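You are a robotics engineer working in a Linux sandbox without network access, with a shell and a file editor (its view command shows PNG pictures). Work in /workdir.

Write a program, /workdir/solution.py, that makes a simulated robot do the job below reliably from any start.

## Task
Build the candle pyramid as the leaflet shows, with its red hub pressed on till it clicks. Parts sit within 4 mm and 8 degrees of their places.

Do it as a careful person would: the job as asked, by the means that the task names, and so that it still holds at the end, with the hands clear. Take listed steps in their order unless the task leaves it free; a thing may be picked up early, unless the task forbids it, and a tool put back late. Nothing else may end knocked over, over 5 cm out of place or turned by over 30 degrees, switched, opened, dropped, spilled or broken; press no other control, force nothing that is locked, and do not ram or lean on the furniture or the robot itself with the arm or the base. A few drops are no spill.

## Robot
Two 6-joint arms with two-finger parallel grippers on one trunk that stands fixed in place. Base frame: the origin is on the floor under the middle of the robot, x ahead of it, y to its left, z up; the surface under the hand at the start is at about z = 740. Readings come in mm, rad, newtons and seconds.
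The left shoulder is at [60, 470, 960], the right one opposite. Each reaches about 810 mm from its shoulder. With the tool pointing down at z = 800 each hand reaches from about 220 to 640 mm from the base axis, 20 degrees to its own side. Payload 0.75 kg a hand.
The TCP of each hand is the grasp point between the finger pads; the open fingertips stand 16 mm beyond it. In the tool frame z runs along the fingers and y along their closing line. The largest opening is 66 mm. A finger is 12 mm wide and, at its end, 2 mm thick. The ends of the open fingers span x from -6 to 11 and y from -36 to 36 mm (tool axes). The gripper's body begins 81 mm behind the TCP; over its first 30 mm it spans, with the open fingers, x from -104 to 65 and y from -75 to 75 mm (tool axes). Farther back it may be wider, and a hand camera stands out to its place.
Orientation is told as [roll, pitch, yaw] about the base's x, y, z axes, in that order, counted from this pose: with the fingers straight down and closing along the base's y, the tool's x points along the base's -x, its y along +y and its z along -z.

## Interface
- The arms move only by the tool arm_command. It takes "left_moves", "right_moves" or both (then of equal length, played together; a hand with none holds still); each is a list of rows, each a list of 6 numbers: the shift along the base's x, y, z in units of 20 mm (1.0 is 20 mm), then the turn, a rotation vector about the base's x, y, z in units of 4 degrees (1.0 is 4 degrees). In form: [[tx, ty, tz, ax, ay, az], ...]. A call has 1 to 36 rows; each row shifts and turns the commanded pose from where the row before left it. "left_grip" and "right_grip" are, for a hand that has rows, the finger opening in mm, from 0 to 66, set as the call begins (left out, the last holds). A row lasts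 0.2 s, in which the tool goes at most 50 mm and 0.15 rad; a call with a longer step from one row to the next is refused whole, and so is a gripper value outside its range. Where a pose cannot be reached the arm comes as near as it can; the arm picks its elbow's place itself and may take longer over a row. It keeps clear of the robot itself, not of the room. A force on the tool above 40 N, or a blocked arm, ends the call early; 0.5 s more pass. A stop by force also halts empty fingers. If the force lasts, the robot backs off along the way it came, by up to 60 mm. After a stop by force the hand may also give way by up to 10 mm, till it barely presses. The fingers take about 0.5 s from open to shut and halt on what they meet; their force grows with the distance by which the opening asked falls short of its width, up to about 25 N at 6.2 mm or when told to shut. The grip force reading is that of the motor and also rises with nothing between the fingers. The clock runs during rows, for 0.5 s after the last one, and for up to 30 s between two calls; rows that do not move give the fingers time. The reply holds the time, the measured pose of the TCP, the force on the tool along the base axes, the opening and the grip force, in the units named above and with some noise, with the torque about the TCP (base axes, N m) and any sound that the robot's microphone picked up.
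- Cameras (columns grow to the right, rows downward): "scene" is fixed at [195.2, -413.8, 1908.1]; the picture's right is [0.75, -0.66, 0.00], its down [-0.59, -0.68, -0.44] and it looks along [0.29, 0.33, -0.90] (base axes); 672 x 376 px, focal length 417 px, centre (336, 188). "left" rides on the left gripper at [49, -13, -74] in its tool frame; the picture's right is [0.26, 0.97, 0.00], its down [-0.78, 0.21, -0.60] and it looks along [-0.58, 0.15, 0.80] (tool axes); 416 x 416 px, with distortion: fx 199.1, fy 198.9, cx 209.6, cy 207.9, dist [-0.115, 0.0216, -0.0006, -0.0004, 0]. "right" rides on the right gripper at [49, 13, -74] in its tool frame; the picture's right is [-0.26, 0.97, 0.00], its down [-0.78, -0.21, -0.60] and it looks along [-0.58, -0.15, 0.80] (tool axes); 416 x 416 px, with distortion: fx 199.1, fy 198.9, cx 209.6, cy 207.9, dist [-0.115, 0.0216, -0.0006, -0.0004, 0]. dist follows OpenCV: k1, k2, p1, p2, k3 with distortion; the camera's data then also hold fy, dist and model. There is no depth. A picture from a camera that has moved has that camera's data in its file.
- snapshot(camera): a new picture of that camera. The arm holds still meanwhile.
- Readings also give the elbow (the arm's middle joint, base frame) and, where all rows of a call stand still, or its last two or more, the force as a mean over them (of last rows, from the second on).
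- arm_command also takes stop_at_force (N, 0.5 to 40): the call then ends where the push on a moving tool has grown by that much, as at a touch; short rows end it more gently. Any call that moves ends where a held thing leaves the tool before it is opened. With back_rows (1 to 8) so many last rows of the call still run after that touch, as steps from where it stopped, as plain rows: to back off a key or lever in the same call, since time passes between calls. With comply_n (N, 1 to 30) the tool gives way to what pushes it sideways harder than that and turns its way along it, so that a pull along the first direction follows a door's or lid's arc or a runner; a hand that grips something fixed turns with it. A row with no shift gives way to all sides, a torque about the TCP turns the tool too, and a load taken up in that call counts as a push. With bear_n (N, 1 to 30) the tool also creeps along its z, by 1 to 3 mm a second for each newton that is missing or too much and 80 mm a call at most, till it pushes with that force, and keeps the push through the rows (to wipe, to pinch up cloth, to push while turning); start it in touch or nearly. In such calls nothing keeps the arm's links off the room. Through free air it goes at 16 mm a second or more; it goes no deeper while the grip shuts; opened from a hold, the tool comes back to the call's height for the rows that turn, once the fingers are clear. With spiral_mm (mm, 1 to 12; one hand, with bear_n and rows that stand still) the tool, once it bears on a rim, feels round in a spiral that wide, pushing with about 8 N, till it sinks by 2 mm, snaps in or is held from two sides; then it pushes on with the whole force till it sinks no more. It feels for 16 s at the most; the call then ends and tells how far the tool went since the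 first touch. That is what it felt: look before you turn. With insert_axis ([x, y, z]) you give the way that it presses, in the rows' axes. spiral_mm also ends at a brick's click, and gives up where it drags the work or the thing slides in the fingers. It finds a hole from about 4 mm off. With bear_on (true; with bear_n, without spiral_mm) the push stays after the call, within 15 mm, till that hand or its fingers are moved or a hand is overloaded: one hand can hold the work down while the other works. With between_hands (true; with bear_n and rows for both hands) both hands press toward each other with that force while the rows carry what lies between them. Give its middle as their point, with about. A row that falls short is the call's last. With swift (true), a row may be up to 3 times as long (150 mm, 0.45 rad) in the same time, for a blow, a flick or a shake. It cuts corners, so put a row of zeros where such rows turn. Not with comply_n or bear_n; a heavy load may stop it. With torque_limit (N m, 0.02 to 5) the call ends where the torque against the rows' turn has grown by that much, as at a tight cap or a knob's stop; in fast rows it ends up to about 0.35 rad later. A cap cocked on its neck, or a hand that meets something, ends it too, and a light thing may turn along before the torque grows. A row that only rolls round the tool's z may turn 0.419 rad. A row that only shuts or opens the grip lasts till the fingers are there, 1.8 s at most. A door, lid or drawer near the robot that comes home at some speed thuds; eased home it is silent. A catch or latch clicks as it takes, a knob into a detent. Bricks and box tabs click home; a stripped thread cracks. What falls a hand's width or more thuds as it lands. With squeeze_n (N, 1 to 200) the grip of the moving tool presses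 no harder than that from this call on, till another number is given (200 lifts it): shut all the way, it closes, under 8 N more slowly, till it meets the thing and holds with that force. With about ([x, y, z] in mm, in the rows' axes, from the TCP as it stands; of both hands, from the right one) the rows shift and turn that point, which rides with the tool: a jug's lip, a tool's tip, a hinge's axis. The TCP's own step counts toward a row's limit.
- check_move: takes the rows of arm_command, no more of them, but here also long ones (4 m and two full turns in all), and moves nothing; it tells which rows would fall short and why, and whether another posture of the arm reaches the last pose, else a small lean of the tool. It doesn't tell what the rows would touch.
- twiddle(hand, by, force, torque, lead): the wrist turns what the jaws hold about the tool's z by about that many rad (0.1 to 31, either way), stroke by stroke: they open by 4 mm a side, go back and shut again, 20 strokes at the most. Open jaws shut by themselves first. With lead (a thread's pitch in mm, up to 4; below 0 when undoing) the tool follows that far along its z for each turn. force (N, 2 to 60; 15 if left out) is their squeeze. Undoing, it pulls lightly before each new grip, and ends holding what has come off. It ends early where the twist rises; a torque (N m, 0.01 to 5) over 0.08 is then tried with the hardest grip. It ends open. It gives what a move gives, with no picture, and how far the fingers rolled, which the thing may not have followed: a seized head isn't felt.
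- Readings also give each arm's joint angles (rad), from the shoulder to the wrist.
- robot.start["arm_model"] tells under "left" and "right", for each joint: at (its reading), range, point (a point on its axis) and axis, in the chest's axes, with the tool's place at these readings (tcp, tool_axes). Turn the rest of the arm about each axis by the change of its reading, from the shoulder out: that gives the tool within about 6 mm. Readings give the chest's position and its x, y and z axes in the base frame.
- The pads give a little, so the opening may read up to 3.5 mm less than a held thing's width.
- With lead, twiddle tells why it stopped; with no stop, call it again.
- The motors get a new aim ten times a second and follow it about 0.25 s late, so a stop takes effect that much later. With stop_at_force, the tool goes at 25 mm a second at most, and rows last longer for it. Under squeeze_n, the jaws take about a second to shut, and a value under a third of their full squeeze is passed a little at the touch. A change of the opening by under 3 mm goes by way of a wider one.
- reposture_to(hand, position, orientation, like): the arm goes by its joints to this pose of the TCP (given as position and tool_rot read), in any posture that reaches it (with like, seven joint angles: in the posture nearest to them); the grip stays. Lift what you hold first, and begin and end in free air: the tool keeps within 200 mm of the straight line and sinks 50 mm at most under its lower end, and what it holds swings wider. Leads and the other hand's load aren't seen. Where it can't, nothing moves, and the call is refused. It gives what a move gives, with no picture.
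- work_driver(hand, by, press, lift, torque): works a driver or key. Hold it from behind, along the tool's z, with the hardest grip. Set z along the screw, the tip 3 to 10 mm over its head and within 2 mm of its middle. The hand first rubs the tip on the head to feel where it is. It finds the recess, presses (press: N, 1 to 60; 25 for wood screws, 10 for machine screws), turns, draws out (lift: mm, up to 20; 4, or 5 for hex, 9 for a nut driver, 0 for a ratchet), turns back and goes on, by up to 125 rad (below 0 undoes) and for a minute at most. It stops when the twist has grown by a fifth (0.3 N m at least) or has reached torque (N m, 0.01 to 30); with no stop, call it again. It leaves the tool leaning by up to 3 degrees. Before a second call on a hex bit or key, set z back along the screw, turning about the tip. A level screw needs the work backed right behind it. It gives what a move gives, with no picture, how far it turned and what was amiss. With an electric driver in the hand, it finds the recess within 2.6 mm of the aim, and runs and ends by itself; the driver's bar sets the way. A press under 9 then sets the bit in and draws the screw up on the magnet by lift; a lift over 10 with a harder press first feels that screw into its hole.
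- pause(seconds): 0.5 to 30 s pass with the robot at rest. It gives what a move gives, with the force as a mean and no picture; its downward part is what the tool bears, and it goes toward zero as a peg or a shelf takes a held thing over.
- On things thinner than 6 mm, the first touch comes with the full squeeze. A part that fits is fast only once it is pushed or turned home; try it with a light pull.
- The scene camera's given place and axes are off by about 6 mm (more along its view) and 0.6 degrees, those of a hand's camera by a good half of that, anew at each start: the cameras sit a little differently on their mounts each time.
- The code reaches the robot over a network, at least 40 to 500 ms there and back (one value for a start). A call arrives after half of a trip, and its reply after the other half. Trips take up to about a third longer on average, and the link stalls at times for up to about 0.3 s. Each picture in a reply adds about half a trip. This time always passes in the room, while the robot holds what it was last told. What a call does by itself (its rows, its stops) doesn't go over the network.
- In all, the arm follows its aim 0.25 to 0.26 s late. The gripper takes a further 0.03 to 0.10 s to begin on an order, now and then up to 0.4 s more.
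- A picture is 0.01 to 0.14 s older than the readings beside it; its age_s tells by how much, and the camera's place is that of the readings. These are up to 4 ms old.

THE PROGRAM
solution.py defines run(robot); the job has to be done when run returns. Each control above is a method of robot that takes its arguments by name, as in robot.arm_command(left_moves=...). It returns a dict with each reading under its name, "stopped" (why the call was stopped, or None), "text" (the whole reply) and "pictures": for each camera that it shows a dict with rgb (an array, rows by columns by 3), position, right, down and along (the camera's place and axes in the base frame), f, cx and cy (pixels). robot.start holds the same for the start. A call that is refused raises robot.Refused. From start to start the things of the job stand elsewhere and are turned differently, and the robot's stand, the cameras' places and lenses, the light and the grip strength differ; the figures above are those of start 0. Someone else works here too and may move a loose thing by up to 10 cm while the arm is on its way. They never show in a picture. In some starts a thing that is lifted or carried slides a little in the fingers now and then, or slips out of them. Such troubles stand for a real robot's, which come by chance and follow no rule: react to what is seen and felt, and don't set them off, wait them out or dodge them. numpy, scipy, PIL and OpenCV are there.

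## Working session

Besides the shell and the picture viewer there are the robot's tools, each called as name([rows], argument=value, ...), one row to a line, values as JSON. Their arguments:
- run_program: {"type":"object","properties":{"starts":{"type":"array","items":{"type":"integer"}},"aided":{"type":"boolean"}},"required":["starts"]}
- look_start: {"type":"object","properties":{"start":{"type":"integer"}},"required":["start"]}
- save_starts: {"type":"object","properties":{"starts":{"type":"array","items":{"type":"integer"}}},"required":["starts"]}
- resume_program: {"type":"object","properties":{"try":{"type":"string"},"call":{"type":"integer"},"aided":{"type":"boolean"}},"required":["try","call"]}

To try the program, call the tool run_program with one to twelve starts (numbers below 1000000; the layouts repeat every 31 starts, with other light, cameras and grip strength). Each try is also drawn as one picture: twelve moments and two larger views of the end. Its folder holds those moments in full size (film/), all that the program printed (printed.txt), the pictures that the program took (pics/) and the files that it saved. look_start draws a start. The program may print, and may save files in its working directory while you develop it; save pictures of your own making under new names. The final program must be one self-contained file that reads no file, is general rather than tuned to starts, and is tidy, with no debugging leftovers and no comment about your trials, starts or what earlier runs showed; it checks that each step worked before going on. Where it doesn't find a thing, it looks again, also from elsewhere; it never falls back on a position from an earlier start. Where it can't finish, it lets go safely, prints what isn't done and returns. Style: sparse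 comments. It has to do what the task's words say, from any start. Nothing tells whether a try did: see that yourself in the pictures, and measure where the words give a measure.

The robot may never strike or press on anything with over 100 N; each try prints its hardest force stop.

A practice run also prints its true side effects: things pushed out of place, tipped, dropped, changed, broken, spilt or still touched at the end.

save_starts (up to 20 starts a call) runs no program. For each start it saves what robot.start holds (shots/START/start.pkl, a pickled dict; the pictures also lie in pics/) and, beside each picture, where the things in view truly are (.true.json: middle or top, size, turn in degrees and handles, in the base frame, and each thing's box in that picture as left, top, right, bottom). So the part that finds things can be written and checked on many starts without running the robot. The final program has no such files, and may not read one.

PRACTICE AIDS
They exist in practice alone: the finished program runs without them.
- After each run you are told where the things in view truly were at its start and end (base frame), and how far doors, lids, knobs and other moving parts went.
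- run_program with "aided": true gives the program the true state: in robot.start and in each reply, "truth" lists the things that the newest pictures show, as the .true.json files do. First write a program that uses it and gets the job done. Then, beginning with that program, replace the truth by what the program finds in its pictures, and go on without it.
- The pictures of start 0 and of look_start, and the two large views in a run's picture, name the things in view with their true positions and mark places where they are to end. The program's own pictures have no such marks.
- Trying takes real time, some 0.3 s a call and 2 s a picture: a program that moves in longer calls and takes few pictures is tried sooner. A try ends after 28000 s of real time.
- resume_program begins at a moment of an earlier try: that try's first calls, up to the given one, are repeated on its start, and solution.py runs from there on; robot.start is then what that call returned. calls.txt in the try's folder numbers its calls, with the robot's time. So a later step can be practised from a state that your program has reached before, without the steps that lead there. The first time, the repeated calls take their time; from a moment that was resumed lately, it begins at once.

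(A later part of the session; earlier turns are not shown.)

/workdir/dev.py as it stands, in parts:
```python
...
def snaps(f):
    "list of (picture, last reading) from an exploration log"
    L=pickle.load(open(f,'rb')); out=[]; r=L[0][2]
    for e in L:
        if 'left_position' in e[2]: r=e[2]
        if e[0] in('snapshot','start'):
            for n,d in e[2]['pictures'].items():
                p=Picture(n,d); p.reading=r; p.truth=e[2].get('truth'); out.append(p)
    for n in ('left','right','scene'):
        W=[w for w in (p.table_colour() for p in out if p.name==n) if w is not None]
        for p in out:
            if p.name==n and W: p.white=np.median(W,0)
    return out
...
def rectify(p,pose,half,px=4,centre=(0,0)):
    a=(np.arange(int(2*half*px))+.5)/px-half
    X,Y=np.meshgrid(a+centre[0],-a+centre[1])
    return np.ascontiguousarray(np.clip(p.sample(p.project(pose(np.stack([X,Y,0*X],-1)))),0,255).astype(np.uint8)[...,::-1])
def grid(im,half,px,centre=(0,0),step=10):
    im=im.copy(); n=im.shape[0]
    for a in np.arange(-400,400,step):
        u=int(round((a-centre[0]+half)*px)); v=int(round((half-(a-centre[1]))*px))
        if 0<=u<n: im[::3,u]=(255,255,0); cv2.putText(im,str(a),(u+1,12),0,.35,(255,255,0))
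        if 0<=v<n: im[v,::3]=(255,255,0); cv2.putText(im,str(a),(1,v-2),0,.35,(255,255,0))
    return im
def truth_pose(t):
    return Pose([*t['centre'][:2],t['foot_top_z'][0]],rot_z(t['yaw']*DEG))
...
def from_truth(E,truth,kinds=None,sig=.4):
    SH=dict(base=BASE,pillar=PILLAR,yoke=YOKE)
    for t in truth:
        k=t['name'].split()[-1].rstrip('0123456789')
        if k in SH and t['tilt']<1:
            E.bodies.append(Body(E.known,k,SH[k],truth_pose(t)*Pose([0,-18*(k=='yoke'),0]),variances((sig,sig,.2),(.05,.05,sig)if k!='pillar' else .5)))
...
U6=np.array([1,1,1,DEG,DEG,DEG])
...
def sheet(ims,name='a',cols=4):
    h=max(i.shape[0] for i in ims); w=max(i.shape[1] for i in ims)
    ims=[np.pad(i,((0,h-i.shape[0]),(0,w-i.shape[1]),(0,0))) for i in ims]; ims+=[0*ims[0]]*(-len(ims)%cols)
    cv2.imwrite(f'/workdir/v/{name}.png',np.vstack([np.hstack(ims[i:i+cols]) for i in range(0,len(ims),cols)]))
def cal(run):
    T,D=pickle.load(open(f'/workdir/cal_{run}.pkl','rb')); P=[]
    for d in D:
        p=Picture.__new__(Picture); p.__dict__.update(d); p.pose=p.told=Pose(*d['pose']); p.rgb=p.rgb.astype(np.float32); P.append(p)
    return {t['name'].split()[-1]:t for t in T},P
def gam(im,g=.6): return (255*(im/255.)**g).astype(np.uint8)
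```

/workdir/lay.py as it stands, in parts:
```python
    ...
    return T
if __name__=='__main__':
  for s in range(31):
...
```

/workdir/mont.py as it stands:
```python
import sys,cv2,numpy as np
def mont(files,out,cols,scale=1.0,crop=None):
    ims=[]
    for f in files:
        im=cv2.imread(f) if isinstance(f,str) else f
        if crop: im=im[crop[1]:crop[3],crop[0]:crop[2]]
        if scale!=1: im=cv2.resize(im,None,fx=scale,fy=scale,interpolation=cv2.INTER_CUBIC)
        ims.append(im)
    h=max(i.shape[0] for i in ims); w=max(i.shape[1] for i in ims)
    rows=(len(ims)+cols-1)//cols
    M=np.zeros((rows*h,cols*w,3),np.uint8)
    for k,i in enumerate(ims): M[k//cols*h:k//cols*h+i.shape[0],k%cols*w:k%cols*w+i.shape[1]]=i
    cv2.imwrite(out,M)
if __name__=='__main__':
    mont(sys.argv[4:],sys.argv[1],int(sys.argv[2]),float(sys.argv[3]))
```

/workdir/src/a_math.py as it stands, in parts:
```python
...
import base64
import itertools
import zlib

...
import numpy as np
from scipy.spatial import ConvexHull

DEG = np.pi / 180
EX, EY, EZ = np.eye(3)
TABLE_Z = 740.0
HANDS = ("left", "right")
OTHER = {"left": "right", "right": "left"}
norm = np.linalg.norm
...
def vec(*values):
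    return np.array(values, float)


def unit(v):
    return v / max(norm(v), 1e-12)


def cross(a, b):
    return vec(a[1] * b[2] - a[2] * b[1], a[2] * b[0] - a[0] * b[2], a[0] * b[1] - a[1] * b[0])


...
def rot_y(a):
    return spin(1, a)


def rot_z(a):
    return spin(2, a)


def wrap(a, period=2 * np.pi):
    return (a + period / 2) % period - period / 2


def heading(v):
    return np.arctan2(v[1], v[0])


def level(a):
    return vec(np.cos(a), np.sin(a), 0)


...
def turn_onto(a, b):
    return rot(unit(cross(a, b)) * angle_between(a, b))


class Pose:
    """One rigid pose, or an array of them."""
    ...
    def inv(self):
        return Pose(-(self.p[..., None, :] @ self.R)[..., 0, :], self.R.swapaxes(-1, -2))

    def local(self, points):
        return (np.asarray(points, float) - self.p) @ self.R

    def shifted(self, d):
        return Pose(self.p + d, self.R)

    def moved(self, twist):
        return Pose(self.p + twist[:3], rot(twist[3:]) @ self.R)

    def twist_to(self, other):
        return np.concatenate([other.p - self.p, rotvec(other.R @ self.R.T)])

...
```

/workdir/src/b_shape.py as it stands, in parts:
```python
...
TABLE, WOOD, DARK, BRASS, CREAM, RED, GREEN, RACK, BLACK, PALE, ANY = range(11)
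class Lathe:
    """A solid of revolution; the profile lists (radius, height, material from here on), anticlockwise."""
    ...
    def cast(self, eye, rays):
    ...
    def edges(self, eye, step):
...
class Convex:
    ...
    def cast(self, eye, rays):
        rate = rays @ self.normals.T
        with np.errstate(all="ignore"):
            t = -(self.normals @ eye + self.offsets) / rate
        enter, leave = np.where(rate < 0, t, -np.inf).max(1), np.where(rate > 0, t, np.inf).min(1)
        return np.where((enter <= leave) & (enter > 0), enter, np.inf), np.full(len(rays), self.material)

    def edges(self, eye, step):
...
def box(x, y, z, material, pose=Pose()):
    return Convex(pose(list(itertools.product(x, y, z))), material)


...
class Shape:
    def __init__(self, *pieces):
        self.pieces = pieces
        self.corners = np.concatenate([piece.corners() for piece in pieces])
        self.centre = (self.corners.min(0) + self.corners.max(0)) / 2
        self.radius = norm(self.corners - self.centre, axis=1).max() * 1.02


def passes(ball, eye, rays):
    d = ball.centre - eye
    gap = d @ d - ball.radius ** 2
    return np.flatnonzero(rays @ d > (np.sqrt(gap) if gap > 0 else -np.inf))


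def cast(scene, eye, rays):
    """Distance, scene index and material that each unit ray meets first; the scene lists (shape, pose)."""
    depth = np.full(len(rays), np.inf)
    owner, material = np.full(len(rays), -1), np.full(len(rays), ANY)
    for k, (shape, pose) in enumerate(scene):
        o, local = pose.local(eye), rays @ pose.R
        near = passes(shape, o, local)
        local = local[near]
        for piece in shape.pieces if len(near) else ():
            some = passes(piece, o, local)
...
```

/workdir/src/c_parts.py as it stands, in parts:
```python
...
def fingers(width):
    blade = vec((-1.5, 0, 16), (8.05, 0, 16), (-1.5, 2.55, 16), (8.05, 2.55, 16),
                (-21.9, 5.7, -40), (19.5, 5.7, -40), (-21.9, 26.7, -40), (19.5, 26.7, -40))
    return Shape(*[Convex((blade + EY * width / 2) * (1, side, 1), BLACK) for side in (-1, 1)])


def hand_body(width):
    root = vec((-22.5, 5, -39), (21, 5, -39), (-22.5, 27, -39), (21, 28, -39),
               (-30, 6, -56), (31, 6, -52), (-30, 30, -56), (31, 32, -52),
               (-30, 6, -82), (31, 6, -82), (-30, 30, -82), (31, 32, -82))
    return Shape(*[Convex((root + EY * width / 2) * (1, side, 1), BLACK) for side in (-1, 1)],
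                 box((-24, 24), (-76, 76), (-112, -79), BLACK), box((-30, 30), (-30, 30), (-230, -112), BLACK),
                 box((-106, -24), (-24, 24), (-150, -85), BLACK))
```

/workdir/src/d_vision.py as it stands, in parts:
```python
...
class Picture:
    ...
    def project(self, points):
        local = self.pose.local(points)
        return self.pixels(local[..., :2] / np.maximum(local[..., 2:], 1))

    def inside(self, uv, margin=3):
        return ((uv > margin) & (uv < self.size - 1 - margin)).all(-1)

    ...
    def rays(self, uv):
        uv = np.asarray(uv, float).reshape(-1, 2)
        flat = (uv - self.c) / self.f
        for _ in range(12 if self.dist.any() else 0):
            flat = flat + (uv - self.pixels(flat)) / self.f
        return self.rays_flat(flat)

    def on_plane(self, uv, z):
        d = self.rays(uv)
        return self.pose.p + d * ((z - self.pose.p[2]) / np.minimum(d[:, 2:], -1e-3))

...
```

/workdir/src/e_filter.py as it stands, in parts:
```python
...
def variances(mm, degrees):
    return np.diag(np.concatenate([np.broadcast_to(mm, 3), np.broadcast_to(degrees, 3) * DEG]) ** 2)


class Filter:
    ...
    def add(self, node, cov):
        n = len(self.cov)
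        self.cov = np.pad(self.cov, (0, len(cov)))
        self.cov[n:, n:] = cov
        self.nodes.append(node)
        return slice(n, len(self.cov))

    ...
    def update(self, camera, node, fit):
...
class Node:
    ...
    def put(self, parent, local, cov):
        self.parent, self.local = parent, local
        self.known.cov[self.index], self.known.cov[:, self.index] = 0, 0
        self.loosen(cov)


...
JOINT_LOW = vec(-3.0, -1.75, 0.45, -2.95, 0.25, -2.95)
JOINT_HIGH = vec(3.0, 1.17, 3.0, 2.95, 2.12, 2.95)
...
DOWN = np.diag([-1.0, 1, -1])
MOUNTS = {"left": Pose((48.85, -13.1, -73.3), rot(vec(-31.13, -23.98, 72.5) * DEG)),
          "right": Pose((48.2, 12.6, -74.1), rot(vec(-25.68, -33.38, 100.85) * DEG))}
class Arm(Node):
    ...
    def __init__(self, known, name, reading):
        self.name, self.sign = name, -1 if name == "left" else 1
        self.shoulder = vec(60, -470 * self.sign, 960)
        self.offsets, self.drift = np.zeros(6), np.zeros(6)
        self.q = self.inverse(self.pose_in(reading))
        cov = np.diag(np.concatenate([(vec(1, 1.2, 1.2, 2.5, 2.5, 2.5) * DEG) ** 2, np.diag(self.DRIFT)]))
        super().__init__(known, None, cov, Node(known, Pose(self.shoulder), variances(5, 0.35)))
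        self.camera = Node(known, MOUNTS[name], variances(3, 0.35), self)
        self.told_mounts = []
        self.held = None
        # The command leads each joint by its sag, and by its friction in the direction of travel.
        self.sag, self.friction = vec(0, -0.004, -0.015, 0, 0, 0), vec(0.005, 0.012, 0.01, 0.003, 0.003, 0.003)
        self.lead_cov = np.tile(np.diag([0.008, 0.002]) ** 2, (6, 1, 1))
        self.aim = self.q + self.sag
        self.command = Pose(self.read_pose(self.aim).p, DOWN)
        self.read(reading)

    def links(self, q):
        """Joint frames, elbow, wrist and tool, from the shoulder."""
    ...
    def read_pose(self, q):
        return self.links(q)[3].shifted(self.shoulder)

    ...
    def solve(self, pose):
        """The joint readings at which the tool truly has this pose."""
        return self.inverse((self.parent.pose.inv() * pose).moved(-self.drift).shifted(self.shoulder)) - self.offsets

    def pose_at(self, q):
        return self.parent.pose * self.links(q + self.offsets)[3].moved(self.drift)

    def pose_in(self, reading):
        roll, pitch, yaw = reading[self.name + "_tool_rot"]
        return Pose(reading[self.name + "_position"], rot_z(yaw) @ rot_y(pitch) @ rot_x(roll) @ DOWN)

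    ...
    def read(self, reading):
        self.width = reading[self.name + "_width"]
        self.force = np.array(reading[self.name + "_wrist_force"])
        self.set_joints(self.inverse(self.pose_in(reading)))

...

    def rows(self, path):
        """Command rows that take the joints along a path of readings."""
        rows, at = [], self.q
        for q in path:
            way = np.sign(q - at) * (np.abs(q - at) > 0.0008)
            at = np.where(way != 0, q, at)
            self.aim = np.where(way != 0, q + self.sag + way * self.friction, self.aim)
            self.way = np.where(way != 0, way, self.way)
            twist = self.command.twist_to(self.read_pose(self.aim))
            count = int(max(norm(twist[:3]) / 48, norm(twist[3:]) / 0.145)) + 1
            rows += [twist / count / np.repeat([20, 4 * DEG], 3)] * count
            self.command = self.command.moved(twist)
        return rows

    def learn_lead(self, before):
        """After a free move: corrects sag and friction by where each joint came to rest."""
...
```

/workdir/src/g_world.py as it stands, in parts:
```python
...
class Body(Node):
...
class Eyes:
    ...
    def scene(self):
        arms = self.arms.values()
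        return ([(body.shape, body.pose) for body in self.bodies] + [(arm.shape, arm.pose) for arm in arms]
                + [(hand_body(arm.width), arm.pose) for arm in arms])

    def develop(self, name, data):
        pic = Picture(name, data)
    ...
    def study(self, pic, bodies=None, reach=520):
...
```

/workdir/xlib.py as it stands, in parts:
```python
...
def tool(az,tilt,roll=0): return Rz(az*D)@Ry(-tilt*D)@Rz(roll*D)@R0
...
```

View /workdir/v/a.png

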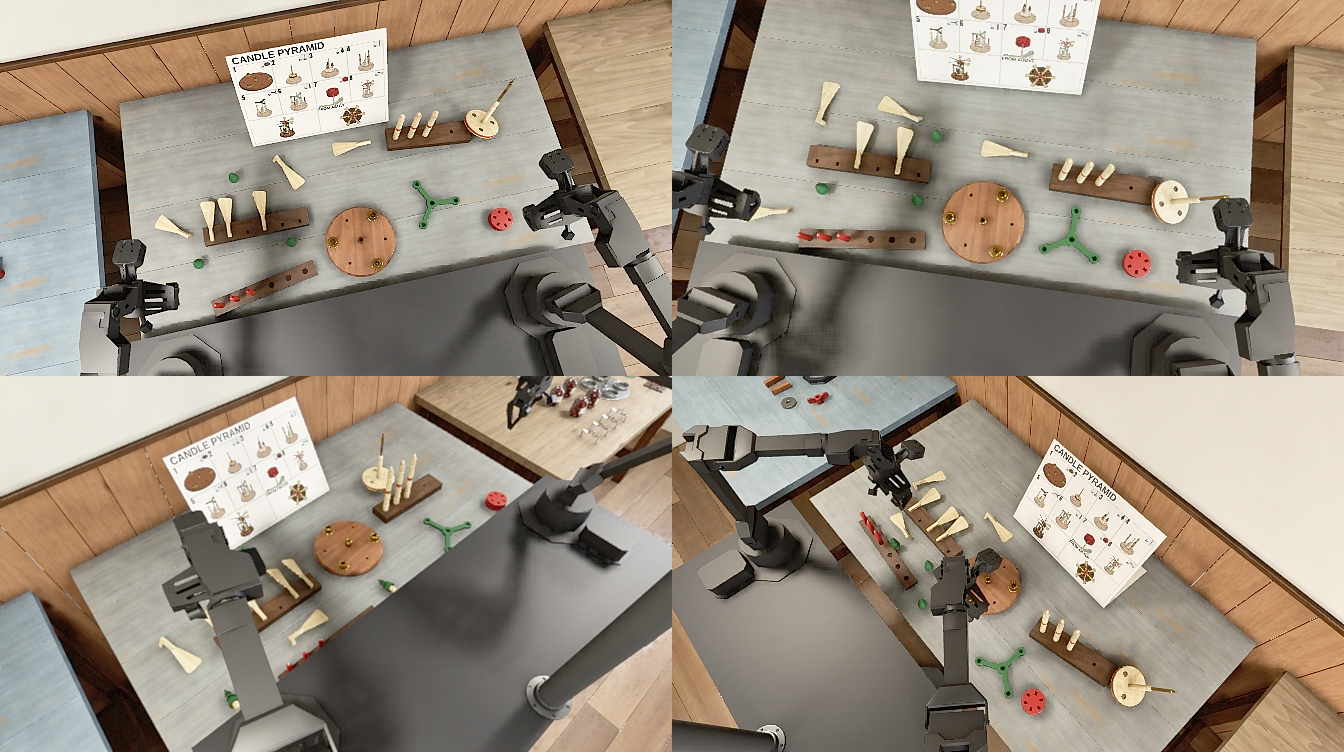

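```bash
cd /workdir; cat > t9.py <<'E'
from dev import *
C=[cal(r) for r in ('007_start52','007_start40','007_start3','005_start0')]
pts=[[(300,296),(480,262),(590,243)],[(705-672,241),(950-672,272),(1160-672,298)],[(250,690-376),(400,590-376),(500,522-376)],[(860-672,545-376),(900-672,610-376),(960-672,695-376)]]
for (T,P),uv in zip(C,pts):
    p=[p for p in P if p.name=='scene'][-1]
    print(p.pose.p,[p.on_plane(uv,z)[:,:2].round().tolist() for z in (800,840,880)])
lf=[[(250,146),(388,117),(225,55),(386,29)],[(917-672,79),(1082-672,95)],[(230,550-376),(329,488-376),(163,457-376),(295,398-376)],[(1014-672,513-376),(1104-672,607-376),(1055-672,439-376),(1167-672,536-376)]]
for (T,P),uv in zip(C,lf):
    p=[p for p in P if p.name=='scene'][-1]
    print(p.on_plane(uv[:2],740)[:,:2].round().tolist(),[p.on_plane(uv[2:],z)[:,:2].round().tolist() for z in (950,1000)] if len(uv)>2 else '')
print(C[3][0])
def side(p,pose,half,px,zc):
    d=p.pose.p-pose.p; z=pose.R[:,2]; n=unit(d-z*(d@z)); pl=Pose(pose.p,np.array([cross(z,n),z,n]).T)
    return grid(rectify(p,pl,half,px,(0,zc)),half,px,(0,zc))
def best(c,n,maxel=50,minel=0):
    out=[]
    for T,P in C:
        for name,t in T.items():
            if not name.startswith(c) or t['tilt']>1: continue
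            pose=truth_pose(t); m=vec(*t['centre'])
            for p in P:
                if p.name=='scene': continue
                d=p.pose.p-m; el=np.degrees(np.arcsin(d[2]/norm(d))); uv=p.project(m)
                a=p.arms[p.name]; tool=Pose(a[0],a[1])
                if p.pose.local(m)[2]>0 and p.inside(uv,40) and minel<el<maxel and cast([(fingers(a[2]),tool),(hand_body(a[2]),tool)],p.pose.p,p.rays(uv+np.array([[0,0],[10,0],[-10,0],[0,15],[0,-15]])))[1].max()<0: out.append((norm(d),el,p,pose))
    out.sort(key=lambda o:o[0]); print(c,[(round(o[0]),round(o[1])) for o in out[:n]]); return out[:n]
sheet([side(o[2],o[3],45,4,35) for c in ('tree','candle') for o in best(c,4)])
E
python t9.py
```

```text
[ 158.37   50.5  2016.36] [[[198.0, 152.0], [184.0, -343.0], [170.0, -652.0]], [[197.0, 149.0], [183.0, -331.0], [170.0, -629.0]], [[195.0, 146.0], [182.0, -318.0], [169.0, -606.0]]]
[ 160.69  -80.78 1976.4 ] [[[178.0, 621.0], [184.0, 50.0], [191.0, -432.0]], [[177.0, 597.0], [183.0, 45.0], [190.0, -420.0]], [[177.0, 573.0], [183.0, 41.0], [189.0, -408.0]]]
[-146.59  522.63 1667.6 ] [[[209.0, 460.0], [180.0, 26.0], [158.0, -366.0]], [[192.0, 463.0], [165.0, 49.0], [144.0, -325.0]], [[176.0, 466.0], [150.0, 72.0], [130.0, -284.0]]]
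[ 192.45 -417.99 1929.89] [[[257.0, 342.0], [228.0, 87.0], [212.0, -210.0]], [[255.0, 315.0], [227.0, 69.0], [211.0, -217.0]], [[252.0, 288.0], [226.0, 51.0], [211.0, -225.0]]]
[[671.0, 223.0], [674.0, -213.0]] [[[860.0, 219.0], [844.0, -227.0]], [[827.0, 211.0], [812.0, -214.0]]]
[[663.0, 219.0], [677.0, -211.0]] 
[[623.0, 272.0], [639.0, -120.0]] [[[852.0, 296.0], [853.0, -159.0]], [[782.0, 311.0], [784.0, -112.0]]]
[[718.0, 146.0], [699.0, -284.0]] [[[897.0, 164.0], [887.0, -280.0]], [[861.0, 134.0], [852.0, -287.0]]]
{'base': {'name': 'pyramid base', 'centre': [484.0, 4.0, 760.0], 'size': [200.0, 200.0, 40.0], 'yaw': -85.0, 'tilt': 0, 'foot_top_z': [740.0, 780.0]}, 'turntable': {'name': 'turntable', 'centre': [579.0, -512.0, 835.0], 'size': [104.0, 104.0, 208.0], 'yaw': 41.0, 'tilt': 25, 'foot_top_z': [711.0, 959.0]}, 'tree': {'name': 'little fir tree', 'centre': [291.0, 75.0, 772.0], 'size': [28.0, 28.0, 64.0], 'yaw': 111.0, 'tilt': 0, 'foot_top_z': [740.0, 804.0]}, 'candle': {'name': 'pyramid candle', 'centre': [316.0, 337.0, 782.0], 'size': [14.0, 14.0, 75.0], 'yaw': -94.0, 'tilt': 0, 'foot_top_z': [745.0, 820.0]}, 'pillar': {'name': 'turned pillar', 'centre': [525.0, -303.0, 841.0], 'size': [16.0, 16.0, 174.0], 'yaw': -76.0, 'tilt': 0, 'foot_top_z': [754.0, 928.0]}, 'yoke': {'name': 'three-armed yoke', 'centre': [366.0, -220.0, 745.0], 'size': [145.0, 128.0, 10.0], 'yaw': -88.0, 'tilt': 0, 'foot_top_z': [740.0, 750.0]}, 'vane': {'name': 'pyramid vane', 'centre': [508.0, 265.0, 765.0], 'size': [116.0, 36.0, 35.0], 'yaw': 0.0, 'tilt': 2, 'foot_top_z': [746.0, 784.0]}}
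tree [(204, 50), (269, 48), (270, 48), (271, 46)]
candle [(179, 42), (218, 46), (369, 45), (384, 39)]
```

View /workdir/v/a.png

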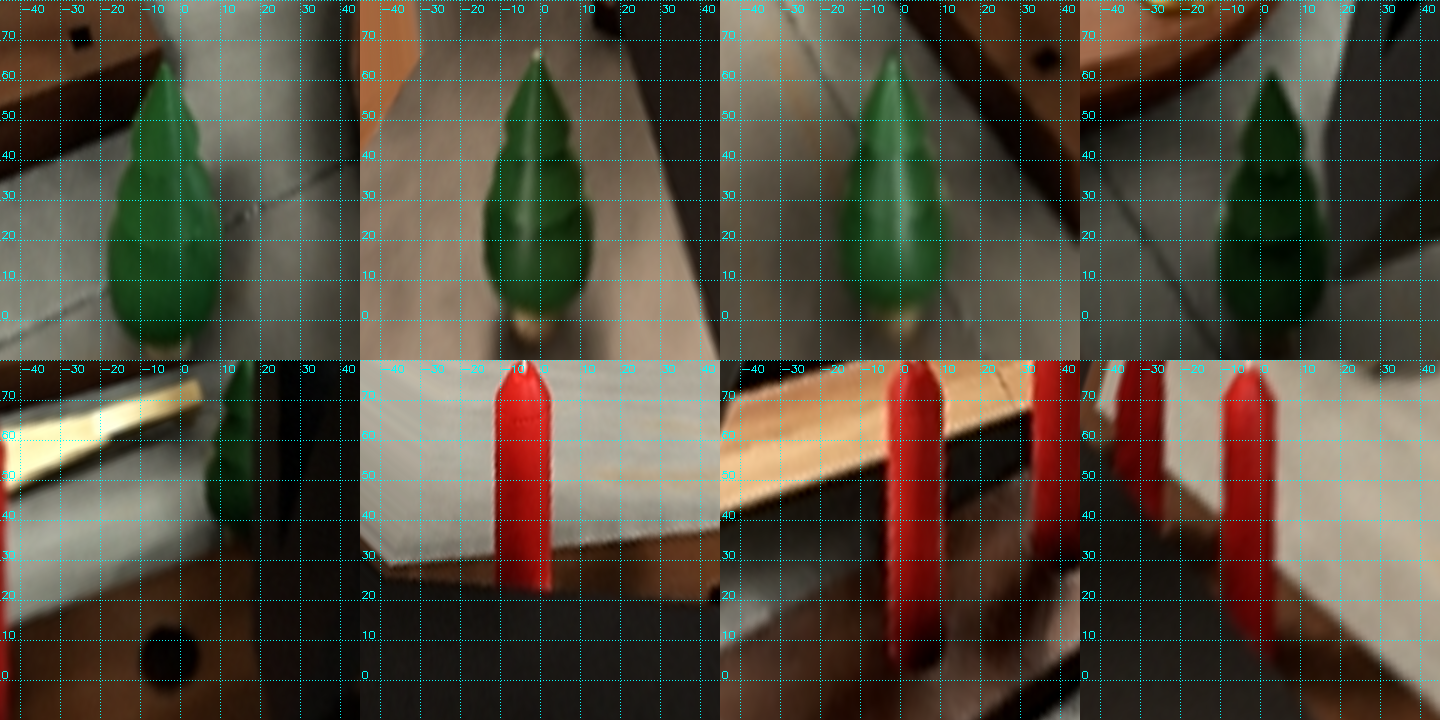

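```bash
cd /workdir; cat > t10.py <<'E'
from dev import *
X=np.arange(100,260,2.);Z=np.arange(760,960,2.);Y=np.arange(-330,330,30.)
G=np.stack(np.meshgrid(X,Z,indexing='ij'),-1).reshape(-1,2)
pts=np.stack([G[:,:1]+0*Y,0*G[:,:1]+Y,G[:,1:]+0*Y],-1)
for r in ('007_start52','007_start40','007_start3','005_start0'):
    T,P=cal(r); S=np.zeros(len(G))
    for p in P:
        g=np.log(p.rgb.mean(2)+15); g=cv2.GaussianBlur(g,(0,0),1); m=np.hypot(cv2.Sobel(g,-1,1,0),cv2.Sobel(g,-1,0,1))
        uv=p.project(pts).astype(np.float32); v=cv2.remap(np.minimum(m,1.5),uv[...,0],uv[...,1],cv2.INTER_LINEAR)*(p.pose.local(pts)[...,2]>30)
        S+=np.percentile(v,65,axis=1)*(5 if p.name=='scene' else 1)
    k=np.argsort(-S)[:5]; print(r,G[k].tolist(),S[k])
E
python t10.py
```

```text
007_start52 [[176.0, 836.0], [176.0, 834.0], [176.0, 838.0], [200.0, 760.0], [198.0, 760.0]] [83.74 78.99 78.4  70.96 70.81]
007_start40 [[176.0, 836.0], [176.0, 834.0], [176.0, 838.0], [176.0, 832.0], [198.0, 760.0]] [82.23 81.51 75.32 74.93 69.22]
007_start3 [[202.0, 760.0], [204.0, 760.0], [202.0, 762.0], [176.0, 834.0], [176.0, 836.0]] [55.74 55.4  53.66 53.17 53.08]
005_start0 [[226.0, 798.0], [226.0, 796.0], [226.0, 794.0], [226.0, 800.0], [222.0, 848.0]] [9.1  9.1  9.05 9.03 9.  ]
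```

```bash
cd /workdir; cat > t11.py <<'E'
from dev import *
T,P=cal('007_start52'); ims=[]
for i,p in enumerate(P[-12:]):
    a=p.arms['left']; tool=Pose(a[0],a[1]); e=tool.local(p.pose.p); 
    print(i,e,a[2])
    if abs(e[1])>2.2*abs(e[0]): ims.append(grid(gam(rectify(p,tool*Pose(R=np.array([EX,EZ,-EY]).T),150,2,(0,-110))),150,2,(0,-110),20))
    if abs(e[0])>2.2*abs(e[1]): ims.append(grid(gam(rectify(p,tool*Pose(R=np.array([EY,EZ,EX]).T),150,2,(0,-110))),150,2,(0,-110),20))
sheet(ims[:6],cols=3)
E
python t11.py
```

```text
0 [  25.43 -303.13 -105.3 ] 65.9
1 [ 233.97 -195.12 -109.99] 65.9
2 [ 300.99   29.09 -116.09] 65.9
3 [ 191.55  232.02 -118.24] 65.9
4 [ 191.43  232.12 -118.3 ] 65.9
5 [-191.52 -235.   -104.25] 65.9
6 [-302.09  -33.02 -108.08] 65.9
7 [-235.24  189.06 -112.3 ] 65.9
8 [-299.87  -29.53 -105.64] 14.2
9 [-188.26 -236.29 -104.35] 14.2
10 [  30.12 -301.71 -108.19] 14.2
11 [ 299.95   28.58 -119.57] 14.2
```

View /workdir/v/a.png

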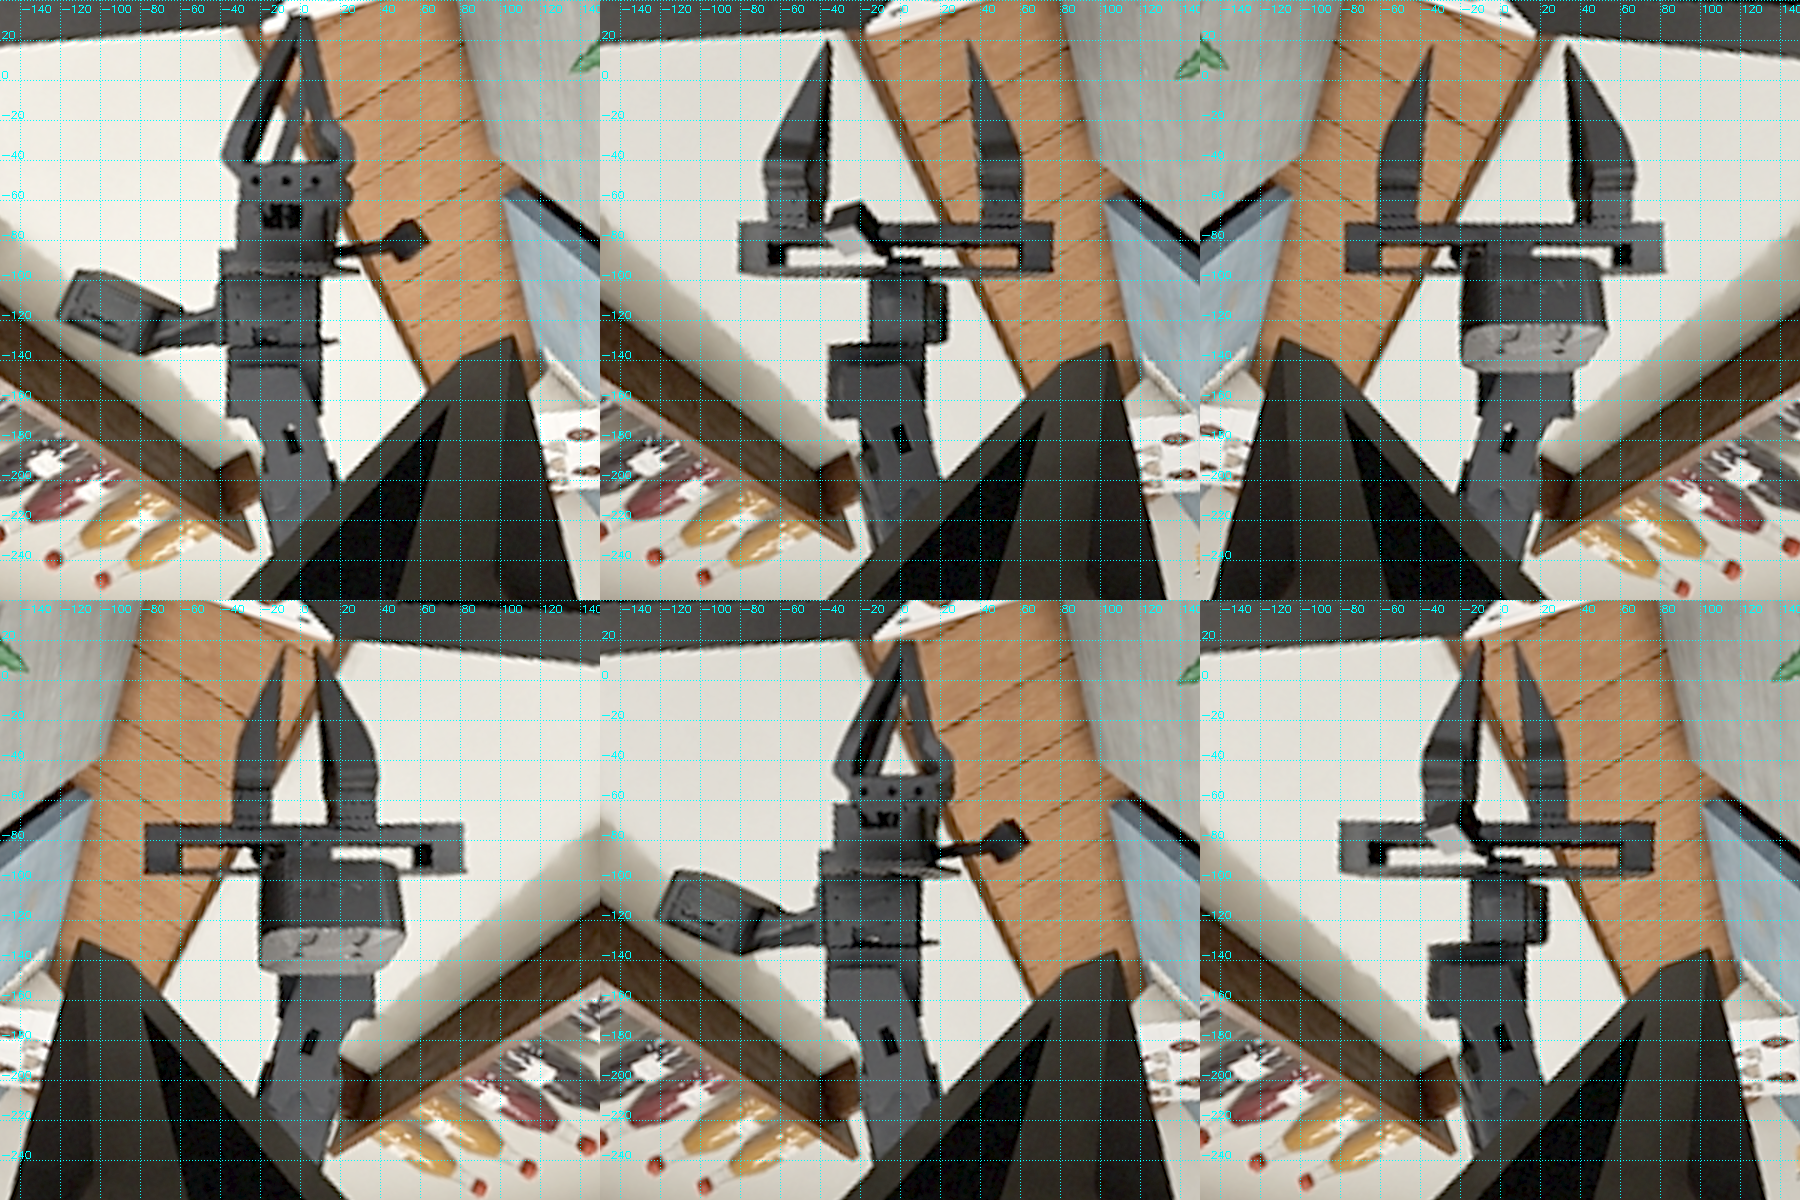

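```bash
cd /workdir; python - <<'E'
s=open('src/c_parts.py').read()
a=s.index('def hand_body')
s=s[:a]+'''def hand_body(width):
    root = vec((-22.5, 5, -39), (21, 5, -39), (-22.5, 27, -39), (21, 28, -39),
               (-30, 6, -56), (29, 6, -52), (-30, 30, -56), (29, 31, -52),
               (-28, 6, -74), (24, 6, -74), (-28, 29, -74), (24, 29, -74))
    return Shape(*[Convex((root + EY * width / 2) * (1, side, 1), BLACK) for side in (-1, 1)],
                 box((-30, 22), (-77, 77), (-97, -72), BLACK), box((-36, 22), (-30, 30), (-230, -97), BLACK),
                 box((-114, -36), (-25, 25), (-136, -97), BLACK))


def hand_balls(width):
    """The gripper as balls (x, y, z, radius), with a margin that grows away from the fingertips."""
    balls = [(52, y, -79, 19) for y in (-13, 13)] + [(32, 0, -86, 14), (-52, 0, -124, 18), (-10, 0, -115, 38), (-10, 0, -152, 42)]
    balls += [(x, y, -84, 19) for x in (-17, 8) for y in np.linspace(-64, 64, 7)]
    balls += [(x, y, -116, 24) for x in (-97, -76) for y in (-11, 11)]
    for back in (1.8, 7, 14, 24, 36, 51, 68):
        r = min(1.4 + 0.18 * back, 14)
        balls += [(x, side * (width / 2 + min(0.1 * back, 6) + r), 16 - back, r) for side in (-1, 1)
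                  for x in np.linspace(-1.5 - 0.365 * back + 0.8 * r, 8.05 + 0.25 * back - 0.8 * r, 3)]
    return np.array(balls)


STAND = Shape(box((-400, 178), (-640, 640), (0, 838), BLACK),
              *[Lathe([(0, 836, BLACK), (105, 836), (75, 900), (60, 1010), (0, 1010)], (60, y)) for y in (-470, 470)])
'''
open('src/c_parts.py','w').write(s)
s=open('src/b_shape.py').read()
s=s.replace('''        self.radius = norm(self.corners - self.centre, axis=1).max() * 1.02
''','''        self.radius = norm(self.corners - self.centre, axis=1).max() * 1.02

    @functools.cached_property
    def skin(self):
        """Points spread over the surface."""
        eyes = self.centre + 1000 * np.array([*itertools.product((-1, 1), repeat=3), EX, EY, EZ])
        points = np.concatenate([piece.edges(eye, 4)[0] for piece in self.pieces for eye in eyes])
        return points[np.unique((points / 7).round(), axis=0, return_index=True)[1]]

    def distance(self, points, limit):
        """Distance of each point from the solid, exact up to its limit."""
        result = limit.copy()
        for piece in self.pieces:
            near = np.flatnonzero(norm(points - piece.centre, axis=1) - piece.radius < result)
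            if len(near):
                result[near] = np.minimum(result[near], piece.distance(points[near]))
        return result
''')
open('src/b_shape.py','w').write(s)
s=open('src/a_math.py').read()
s=s.replace('import itertools\n','import functools\nimport itertools\n').replace('from scipy.spatial import ConvexHull','from scipy.sparse.csgraph import dijkstra\nfrom scipy.spatial import ConvexHull')
s=s.replace('''    return vec(np.cos(a), np.sin(a), 0)''','''    return np.stack([np.cos(a), np.sin(a), 0 * a], -1)''')
open('src/a_math.py','w').write(s)
s=open('src/e_filter.py').read()
s=s.replace('''        self.aim = self.q + self.sag
''','''        self.aim, self.way = self.q + self.sag, np.zeros(6)
''')
s=s.replace('''    def rows(self, path):''','''    def balls(self, q, width, load=None):
        """Centres and radii of balls that cover the arm, the hand and its load (shape, pose in the tool)."""
        _, elbow, wrist, tool = self.links(q + self.offsets)
        hand = hand_balls(width)
        if load:
            skin = load[1](load[0].skin)
            hand = np.vstack([hand, np.hstack([skin, np.ones((len(skin), 1))])])
        upper, fore = np.linspace(0.5, 1, 3)[:, None], np.linspace(0.15, 1, 7)[:, None]
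        centres = np.concatenate([elbow[:, None] * upper, elbow[:, None] + (wrist - elbow)[:, None] * fore, tool(hand[:, :3])], 1)
        return self.parent.pose(centres), np.concatenate([[55] * 3, [44] * 7, hand[:, 3]])

    def rows(self, path):''')
open('src/e_filter.py','w').write(s)
s=open('src/g_world.py').read()
s=s.replace('''for arm in arms])

    def develop''','''for arm in arms] + [(STAND, Pose())])

    def develop''')
open('src/g_world.py','w').write(s)
E
cat > src/h_motion.py <<'E'


# ---------------------------------------------------------------- moving

JOINT_COST = vec(450, 450, 350, 170, 200, 130)
OPEN = 66


class Trouble(Exception):
    """A step that did not work and has to be tried in another way."""


def within_limits(q):
    return ((q > JOINT_LOW) & (q < JOINT_HIGH)).all(-1)


def tool_axes(azimuth, tilt, roll=0.0):
    """The tool leaning from straight down toward an azimuth; with no roll its camera is on the lower side."""
    return rot_z(azimuth) @ rot_y(-np.asarray(tilt)) @ rot_z(roll) @ DOWN


def combinations(*values):
    return [a.ravel() for a in np.meshgrid(*values, indexing="ij")]


def joint_line(a, b, step):
    count = int(norm((b - a) * JOINT_COST) / step) + 1
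    return a + (b - a) * np.arange(1, count + 1)[:, None] / count


class Mover(Eyes):
    def __init__(self, robot):
        super().__init__(robot)
        self.random = np.random.default_rng(0)
        self.last = robot.start

    def other(self, arm):
        return self.arms[OTHER[arm.name]]

    def call(self, control, **arguments):
        self.last = getattr(self.robot, control)(**arguments)
        for arm in self.arms.values():
            arm.read(self.last)
        return self.last

    def look(self, name, bodies=None):
        pic = self.develop(name, self.robot.snapshot(camera=name)["pictures"][name])
        self.study(pic, bodies)
        return pic

    def clearance(self, arm, q, width=None, load=None, ignore=(), cap=40.0, partner=True):
        """For each row of joint angles, the room between this arm and everything else, up to a cap."""
        if load is None and arm.held:
            load = arm.held.shape, arm.held.local
        centres, radii = arm.balls(q, arm.width if width is None else width, load)
        points, radii = centres.reshape(-1, 3), np.tile(radii, len(q))
        far = np.minimum(points[:, 2] - TABLE_Z, cap + radii)
        solids = [(body.shape, body.pose) for body in self.bodies
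                  if body not in ignore and body is not arm.held and (partner or body is not self.other(arm).held)]
        low, high = points.min(0) - 100, points.max(0) + 100
        for shape, pose in solids + [(STAND, Pose())]:
            centre = pose(shape.centre)
            if norm(centre - np.clip(centre, low, high)) < shape.radius:
                d = points - centre
                near = np.flatnonzero(np.einsum("ij,ij->i", d, d) < np.maximum(shape.radius + far, 0) ** 2)
                far[near] = shape.distance(pose.local(points[near]), far[near])
        if partner:
            other = self.other(arm)
            theirs, sizes = other.balls(other.q[None], other.width)
            for centre, size in zip(theirs[0][sizes > 5], sizes[sizes > 5] + 20):
                if norm(centre - np.clip(centre, low, high)) < size:
                    d = points - centre
                    far = np.minimum(far, np.sqrt(np.einsum("ij,ij->i", d, d)) - size)
        return (far - radii).reshape(len(q), -1).min(1)

    def play(self, arm, path, free=True, settle=1, **options):
        """Runs one arm along a path of joint readings; tells whether it ran to the end."""
        before = path[-2] if len(path) > 1 and norm((path[-1] - arm.q) * JOINT_COST) > 150 else arm.q
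        start = arm.q
        rows = [row.tolist() for row in arm.rows(path)] + [[0] * 6] * settle
        for first in range(0, len(rows), 36):
            reply = self.call("arm_command", **{arm.name + "_moves": rows[first:first + 36]}, **options)
            if reply["stopped"] or "out of reach" in reply["text"]:
                arm.aim = arm.q + arm.sag
                arm.command = arm.read_pose(arm.aim)
                arm.lead_cov[:, 0, 0] += 0.01 ** 2
                return False
        if free:
            arm.learn_lead(start)
        return True

    def grip(self, arm, width, **options):
        return self.call("arm_command", **{arm.name + "_moves": [[0] * 6], arm.name + "_grip": float(width)}, **options)

    def line(self, arm, goal, step):
        """Joint readings along the straight way to a pose."""
        start = arm.pose
        twist = start.twist_to(goal)
        count = int(max(norm(twist[:3]), 250 * norm(twist[3:])) / step) + 1
        path = np.array([arm.solve(start.moved(twist * k / count)) for k in range(1, count + 1)])
        if (np.abs(np.diff([arm.q, *path], axis=0)) > 1).any() or (path[:, 2] < 0.3).any():
            raise Trouble("out of reach")
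        return path

    def slide(self, arm, goal, step=20, **options):
        return self.play(arm, self.line(arm, goal, step), **options)

    def route(self, arm, goal, margin=25):
        """Corners of a free way through joint space, from a lazily checked roadmap."""
        ends = np.array([arm.q, goal])
        room = self.clearance(arm, ends)
        heights = arm.pose_at(ends).p[:, 2]

        def free(q):
            steps = norm((q[:, None] - ends) * JOINT_COST, axis=2)
            need = np.minimum((np.minimum(room * 0.7, room) - 1 + 0.12 * steps).min(1), margin)
            floor = np.minimum((heights - 8 + 0.1 * steps).min(1), TABLE_Z + 170)
            return (self.clearance(arm, q, cap=margin + 1) >= need) & (arm.pose_at(q).p[:, 2] >= floor)

        if free(joint_line(*ends, 15)).all():
            return [goal]
        for spread in (0.25, 0.5):
            mix = np.clip(self.random.uniform(-0.3, 1.3, (140, 1)), 0, 1)
            nodes = ends[0] + (ends[1] - ends[0]) * mix
            nodes += spread * self.random.normal((0, -1, -0.6, 0, 0.6, 0), 0.7, nodes.shape) * self.random.uniform(0.2, 1, (140, 1))
            lifted = [arm.solve(end.shifted(vec(*-back * end.R[:2, 2], up))) for end in map(arm.pose_at, ends)
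                      for up in (0, 40, 90, 160) for back in (0, 60, 130)]
            nodes = np.vstack([nodes, lifted])
            nodes = nodes[within_limits(nodes)]
            nodes = np.vstack([ends, nodes[free(nodes)]])
            cost = norm((nodes[:, None] - nodes) * JOINT_COST, axis=2) + 40
            cost[0, 1] = cost[1, 0] = 0
            checked = set()
            for _ in range(70):
                previous = dijkstra(cost, indices=1, return_predecessors=True)[1]
                if previous[0] < 0:
                    break
                way = [0]
                while way[-1] != 1:
                    way.append(previous[way[-1]])
                for a, b in zip(way, way[1:]):
                    if (a, b) not in checked and not free(joint_line(nodes[a], nodes[b], 15)).all():
                        cost[a, b] = cost[b, a] = 0
                        break
                    checked.add((a, b))
                else:
                    return list(nodes[way[1:]])
        return None

    def travel(self, arm, goal, **options):
        corners = self.route(arm, goal)
        if corners is None:
            raise Trouble("no free way")
        path = [arm.q]
        for corner in corners:
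            path += [*joint_line(path[-1], corner, 42), corner]
        if not self.play(arm, np.array(path[1:]), **options):
            raise Trouble("the arm was stopped")

    def park(self, arm, **options):
        spot = vec(330, -560 * arm.sign, 1080)
        self.travel(arm, arm.solve(Pose(spot, tool_axes(heading(spot - arm.shoulder), 0.2))), **options)

    def viewpoints(self, arm, target, distances, slopes, azimuths=np.arange(0, 360, 15) * DEG):
        """Joint angles at which the hand's camera faces a point, with the distance and direction of each view."""
        distance, slope, azimuth, roll = combinations(distances, slopes, azimuths, np.arange(-180, 180, 45) * DEG)
        sight = unit(vec(-0.25, 0, 1))
        R = tool_axes(azimuth, np.pi / 2 - slope, roll)
        direction = R[..., 2]
        R = R @ turn_onto(sight, EZ)
        q = arm.solve(Pose(target - direction * distance[:, None] - R @ arm.camera.local.p, R))
        ok = within_limits(q)
        return q[ok], distance[ok], direction[ok]

    def view(self, arm, target, distance, slope, azimuth=None):
        """Takes the hand's camera as near to the given view as it can get."""
        q, distances, directions = self.viewpoints(arm, target, distance * vec(1, 1.3, 1.7, 2.3), slope + vec(0, -15, 15, -30, 30) * DEG)
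        cost = (np.log(distances / distance) * 1.5 + np.abs(np.arcsin(-directions[:, 2]) - slope)
                + norm((q - arm.q) * JOINT_COST, axis=1) / 1500)
        if azimuth is not None:
            cost += np.abs(wrap(np.arctan2(directions[:, 1], directions[:, 0]) - azimuth)) * np.cos(slope)
        q = q[np.argsort(cost)[:300]]
        for batch in np.array_split(q, 6) if len(q) > 6 else ():
            for goal in batch[self.clearance(arm, batch, OPEN) > 30][:2]:
                if self.route(arm, goal):
                    return self.travel(arm, goal)
        raise Trouble("no view")
E
cat > devrun.py <<'E'
from dev import *
import traceback,contextlib
class Logged:
    def __init__(s,rb): s.rb=rb; s.start=rb.start; s.Refused=rb.Refused; s.log=[('start',None,dict(rb.start))]
    def __getattr__(s,n):
        def f(**k):
            r=getattr(s.rb,n)(**k); s.log.append((n,k,r)); return r
        return f
def dummy(t):
    k=t['name'].split()[-1]; sx,sy,sz=np.array(t['size'])/2
    if t['tilt']>5: sx=sy=max(sx,sy) if k!='turntable' else 95; sz=(t['foot_top_z'][1]-t['foot_top_z'][0])/2
    return Shape(box((-sx,sx),(-sy,sy),(-sz,sz),ANY)),Pose(t['centre'],rot_z(t['yaw']*DEG))
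def main(f,cls=None):
    def run(robot):
        rb=Logged(robot); out=sys.stdout; M=None
        with contextlib.redirect_stdout(open('out.txt','w',buffering=1)):
            try: M=(cls or Mover)(rb); f(M)
            except Exception: traceback.print_exc(file=sys.stdout); print(traceback.format_exc()[-400:],file=out)
        pickle.dump(rb.log,open('log.pkl','wb'))
    return run
E
cat > solution.py <<'E'
import sys; sys.path.insert(0,'/workdir')
from devrun import *
def job(M):
    T=M.robot.start['truth']; from_truth(M,T); seen=list(M.bodies)
    for t in T:
        if t['name'].split()[-1] not in('base','pillar','yoke'): M.bodies.append(Body(M.known,'x',*dummy(t),variances(1,1)))
    N={t['name'].split()[-1]:t for t in T}
    L,R=M.arms['left'],M.arms['right']; base=[b for b in seen if b.kind=='base'][0]
    def look(a): 
        p=M.look(a.name,seen); print('look',a.name,[(getattr(b,'kind','f'),round(f.support,2)) for b,f in p.fits.items() if f.count]); return p
    def slide(a,g,**k):
        r=M.slide(a,g,**k); print('slide',r,g.twist_to(a.pose)/U6,a.force,M.last['stopped'],a.sag*1e3,a.friction*1e3)
    for n,d in M.robot.start['pictures'].items(): M.study(M.develop(n,d),seen)
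    M.park(L); M.park(R)
    for a in (L,R):
        for d,s in ((280,60),(220,40)):
            M.view(a,base.pose.p,d,s*DEG); look(a)
        if a is L: M.park(L)
    a=R
    g=Pose(base.pose.p+EZ*44,tool_axes(heading(base.pose.p-a.shoulder),35*DEG))
    M.travel(a,a.solve(g.shifted(EZ*100)),right_grip=40); look(a)
    for dz in (60,30,27,24): slide(a,g.shifted(EZ*dz)); look(a)
    slide(a,g.shifted(-EZ*4)); look(a); M.grip(a,0); print(a.width,M.last['right_gripper_force']); look(a)
    base.put(a,a.pose.inv()*base.pose,variances(3,3))
    slide(a,g.shifted(vec(-100,-10,-2)),step=6,free=False); look(a)
    M.grip(a,40); base.put(None,base.pose,variances(10,5)); slide(a,a.pose.shifted(EZ*100)); look(a); print(base.pose.p)
run=main(job)
E
cat > sim0.py <<'E'
"offline kinematic stand-in for checking scripts"
from devrun import *
class Sim:
    class Refused(Exception): pass
    def __init__(s,n):
        s.start=pickle.load(open(f'/workdir/shots/{n}/start.pkl','rb')); 
        from lay import things
        s.start['truth']=pickle.load(open('/workdir/runs/005_start0/log.pkl','rb'))[0][2]['truth']; s.r=dict(s.start); s.t=0
        s.P={h:Pose(s.r[h+'_position'],DOWN) for h in HANDS}
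    def arm_command(s,**k):
        from scipy.spatial.transform import Rotation as Rt
        for h in HANDS:
            for row in k.get(h+'_moves',[]): s.P[h]=s.P[h].moved(np.array(row)*np.repeat([20,4*DEG],3)); s.t+=.2
            s.r[h+'_position']=s.P[h].p; s.r[h+'_tool_rot']=Rt.from_matrix(s.P[h].R@DOWN).as_euler('xyz')
        s.t+=.7; s.r['stopped']=None; return dict(s.r)
    def snapshot(s,camera):
        d=dict(s.start['pictures'][camera]); d['rgb']=d['rgb']*0+128
        if camera!='scene': C=s.P[camera]*MOUNTS[camera]; d.update(position=C.p,right=C.R[:,0],down=C.R[:,1],along=C.R[:,2])
        return dict(pictures={camera:d})
if __name__=='__main__':
    import solution; s=Sim(0); os.chdir('/tmp'); t=time.time(); solution.run(s); print(open('out.txt').read()[-2500:],s.t,time.time()-t)
E
python sim0.py
```

```text
  File "/workdir/devrun.py", line 17, in run
    try: M=(cls or Mover)(rb); f(M)
                               ~^^^
  File "/workdir/solution.py", line 21, in job
    M.travel(a,a.solve(g.shifted(EZ*100)),right_grip=40); look(a)
    ~~~~~~~~^^^^^^^^^^^^^^^^^^^^^^^^^^^^^^^^^^^^^^^^^^^^
  File "/workdir/src/h_motion.py", line 153, in travel
    raise Trouble("no free way")
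dev.Trouble: no free way

look left [('f', np.float64(0.0)), ('base', np.float64(0.0)), ('yoke', np.float64(0.0))]
look left [('f', np.float64(0.0)), ('base', np.float64(0.0)), ('pillar', np.float64(0.0)), ('yoke', np.float64(0.0)), ('pillar', np.float64(0.0))]
look right [('f', np.float64(0.0)), ('base', np.float64(0.0)), ('pillar', np.float64(0.0)), ('yoke', np.float64(0.0)), ('pillar', np.float64(0.0)), ('pillar', np.float64(0.0))]
look right [('f', np.float64(0.0)), ('base', np.float64(0.0)), ('pillar', np.float64(0.0))]
Traceback (most recent call last):
  File "/workdir/devrun.py", line 17, in run
    try: M=(cls or Mover)(rb); f(M)
                               ~^^^
  File "/workdir/solution.py", line 21, in job
    M.travel(a,a.solve(g.shifted(EZ*100)),right_grip=40); look(a)
    ~~~~~~~~^^^^^^^^^^^^^^^^^^^^^^^^^^^^^^^^^^^^^^^^^^^^
  File "/workdir/src/h_motion.py", line 153, in travel
    raise Trouble("no free way")
dev.Trouble: no free way
 36.399999999999984 4.32589054107666
```

```bash
cd /workdir; cat > t12.py <<'E'
from sim0 import *
import solution
s=Sim(0); M=Mover(s)
import io
try:
    with contextlib.redirect_stdout(io.StringIO()): solution.job(M)
except Trouble: pass
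a=M.arms['right']; base=M.bodies[0]
g=Pose(base.pose.p+EZ*144,tool_axes(heading(base.pose.p-a.shoulder),35*DEG)); q=a.solve(g)
print(a.q,q,a.pose.p,M.clearance(a,joint_line(a.q,q,30)),a.pose_at(joint_line(a.q,q,30)).p[:,2])
print(M.arms['left'].pose.p)
E
python t12.py
```

```text
[ 0.85  0.26  1.94 -0.21  0.28  0.28] [ 0.84  0.7   1.23 -0.    0.58  0.04] [ 399.69 -102.41  902.7 ] [32.25 30.35 28.63 27.08 25.74 24.59 23.67 22.97 22.51 22.29 22.31] [902.57 902.09 901.27 900.12 898.65 896.87 894.81 892.47 889.87 887.03 883.96]
[ 328.46  577.09 1089.07]
```

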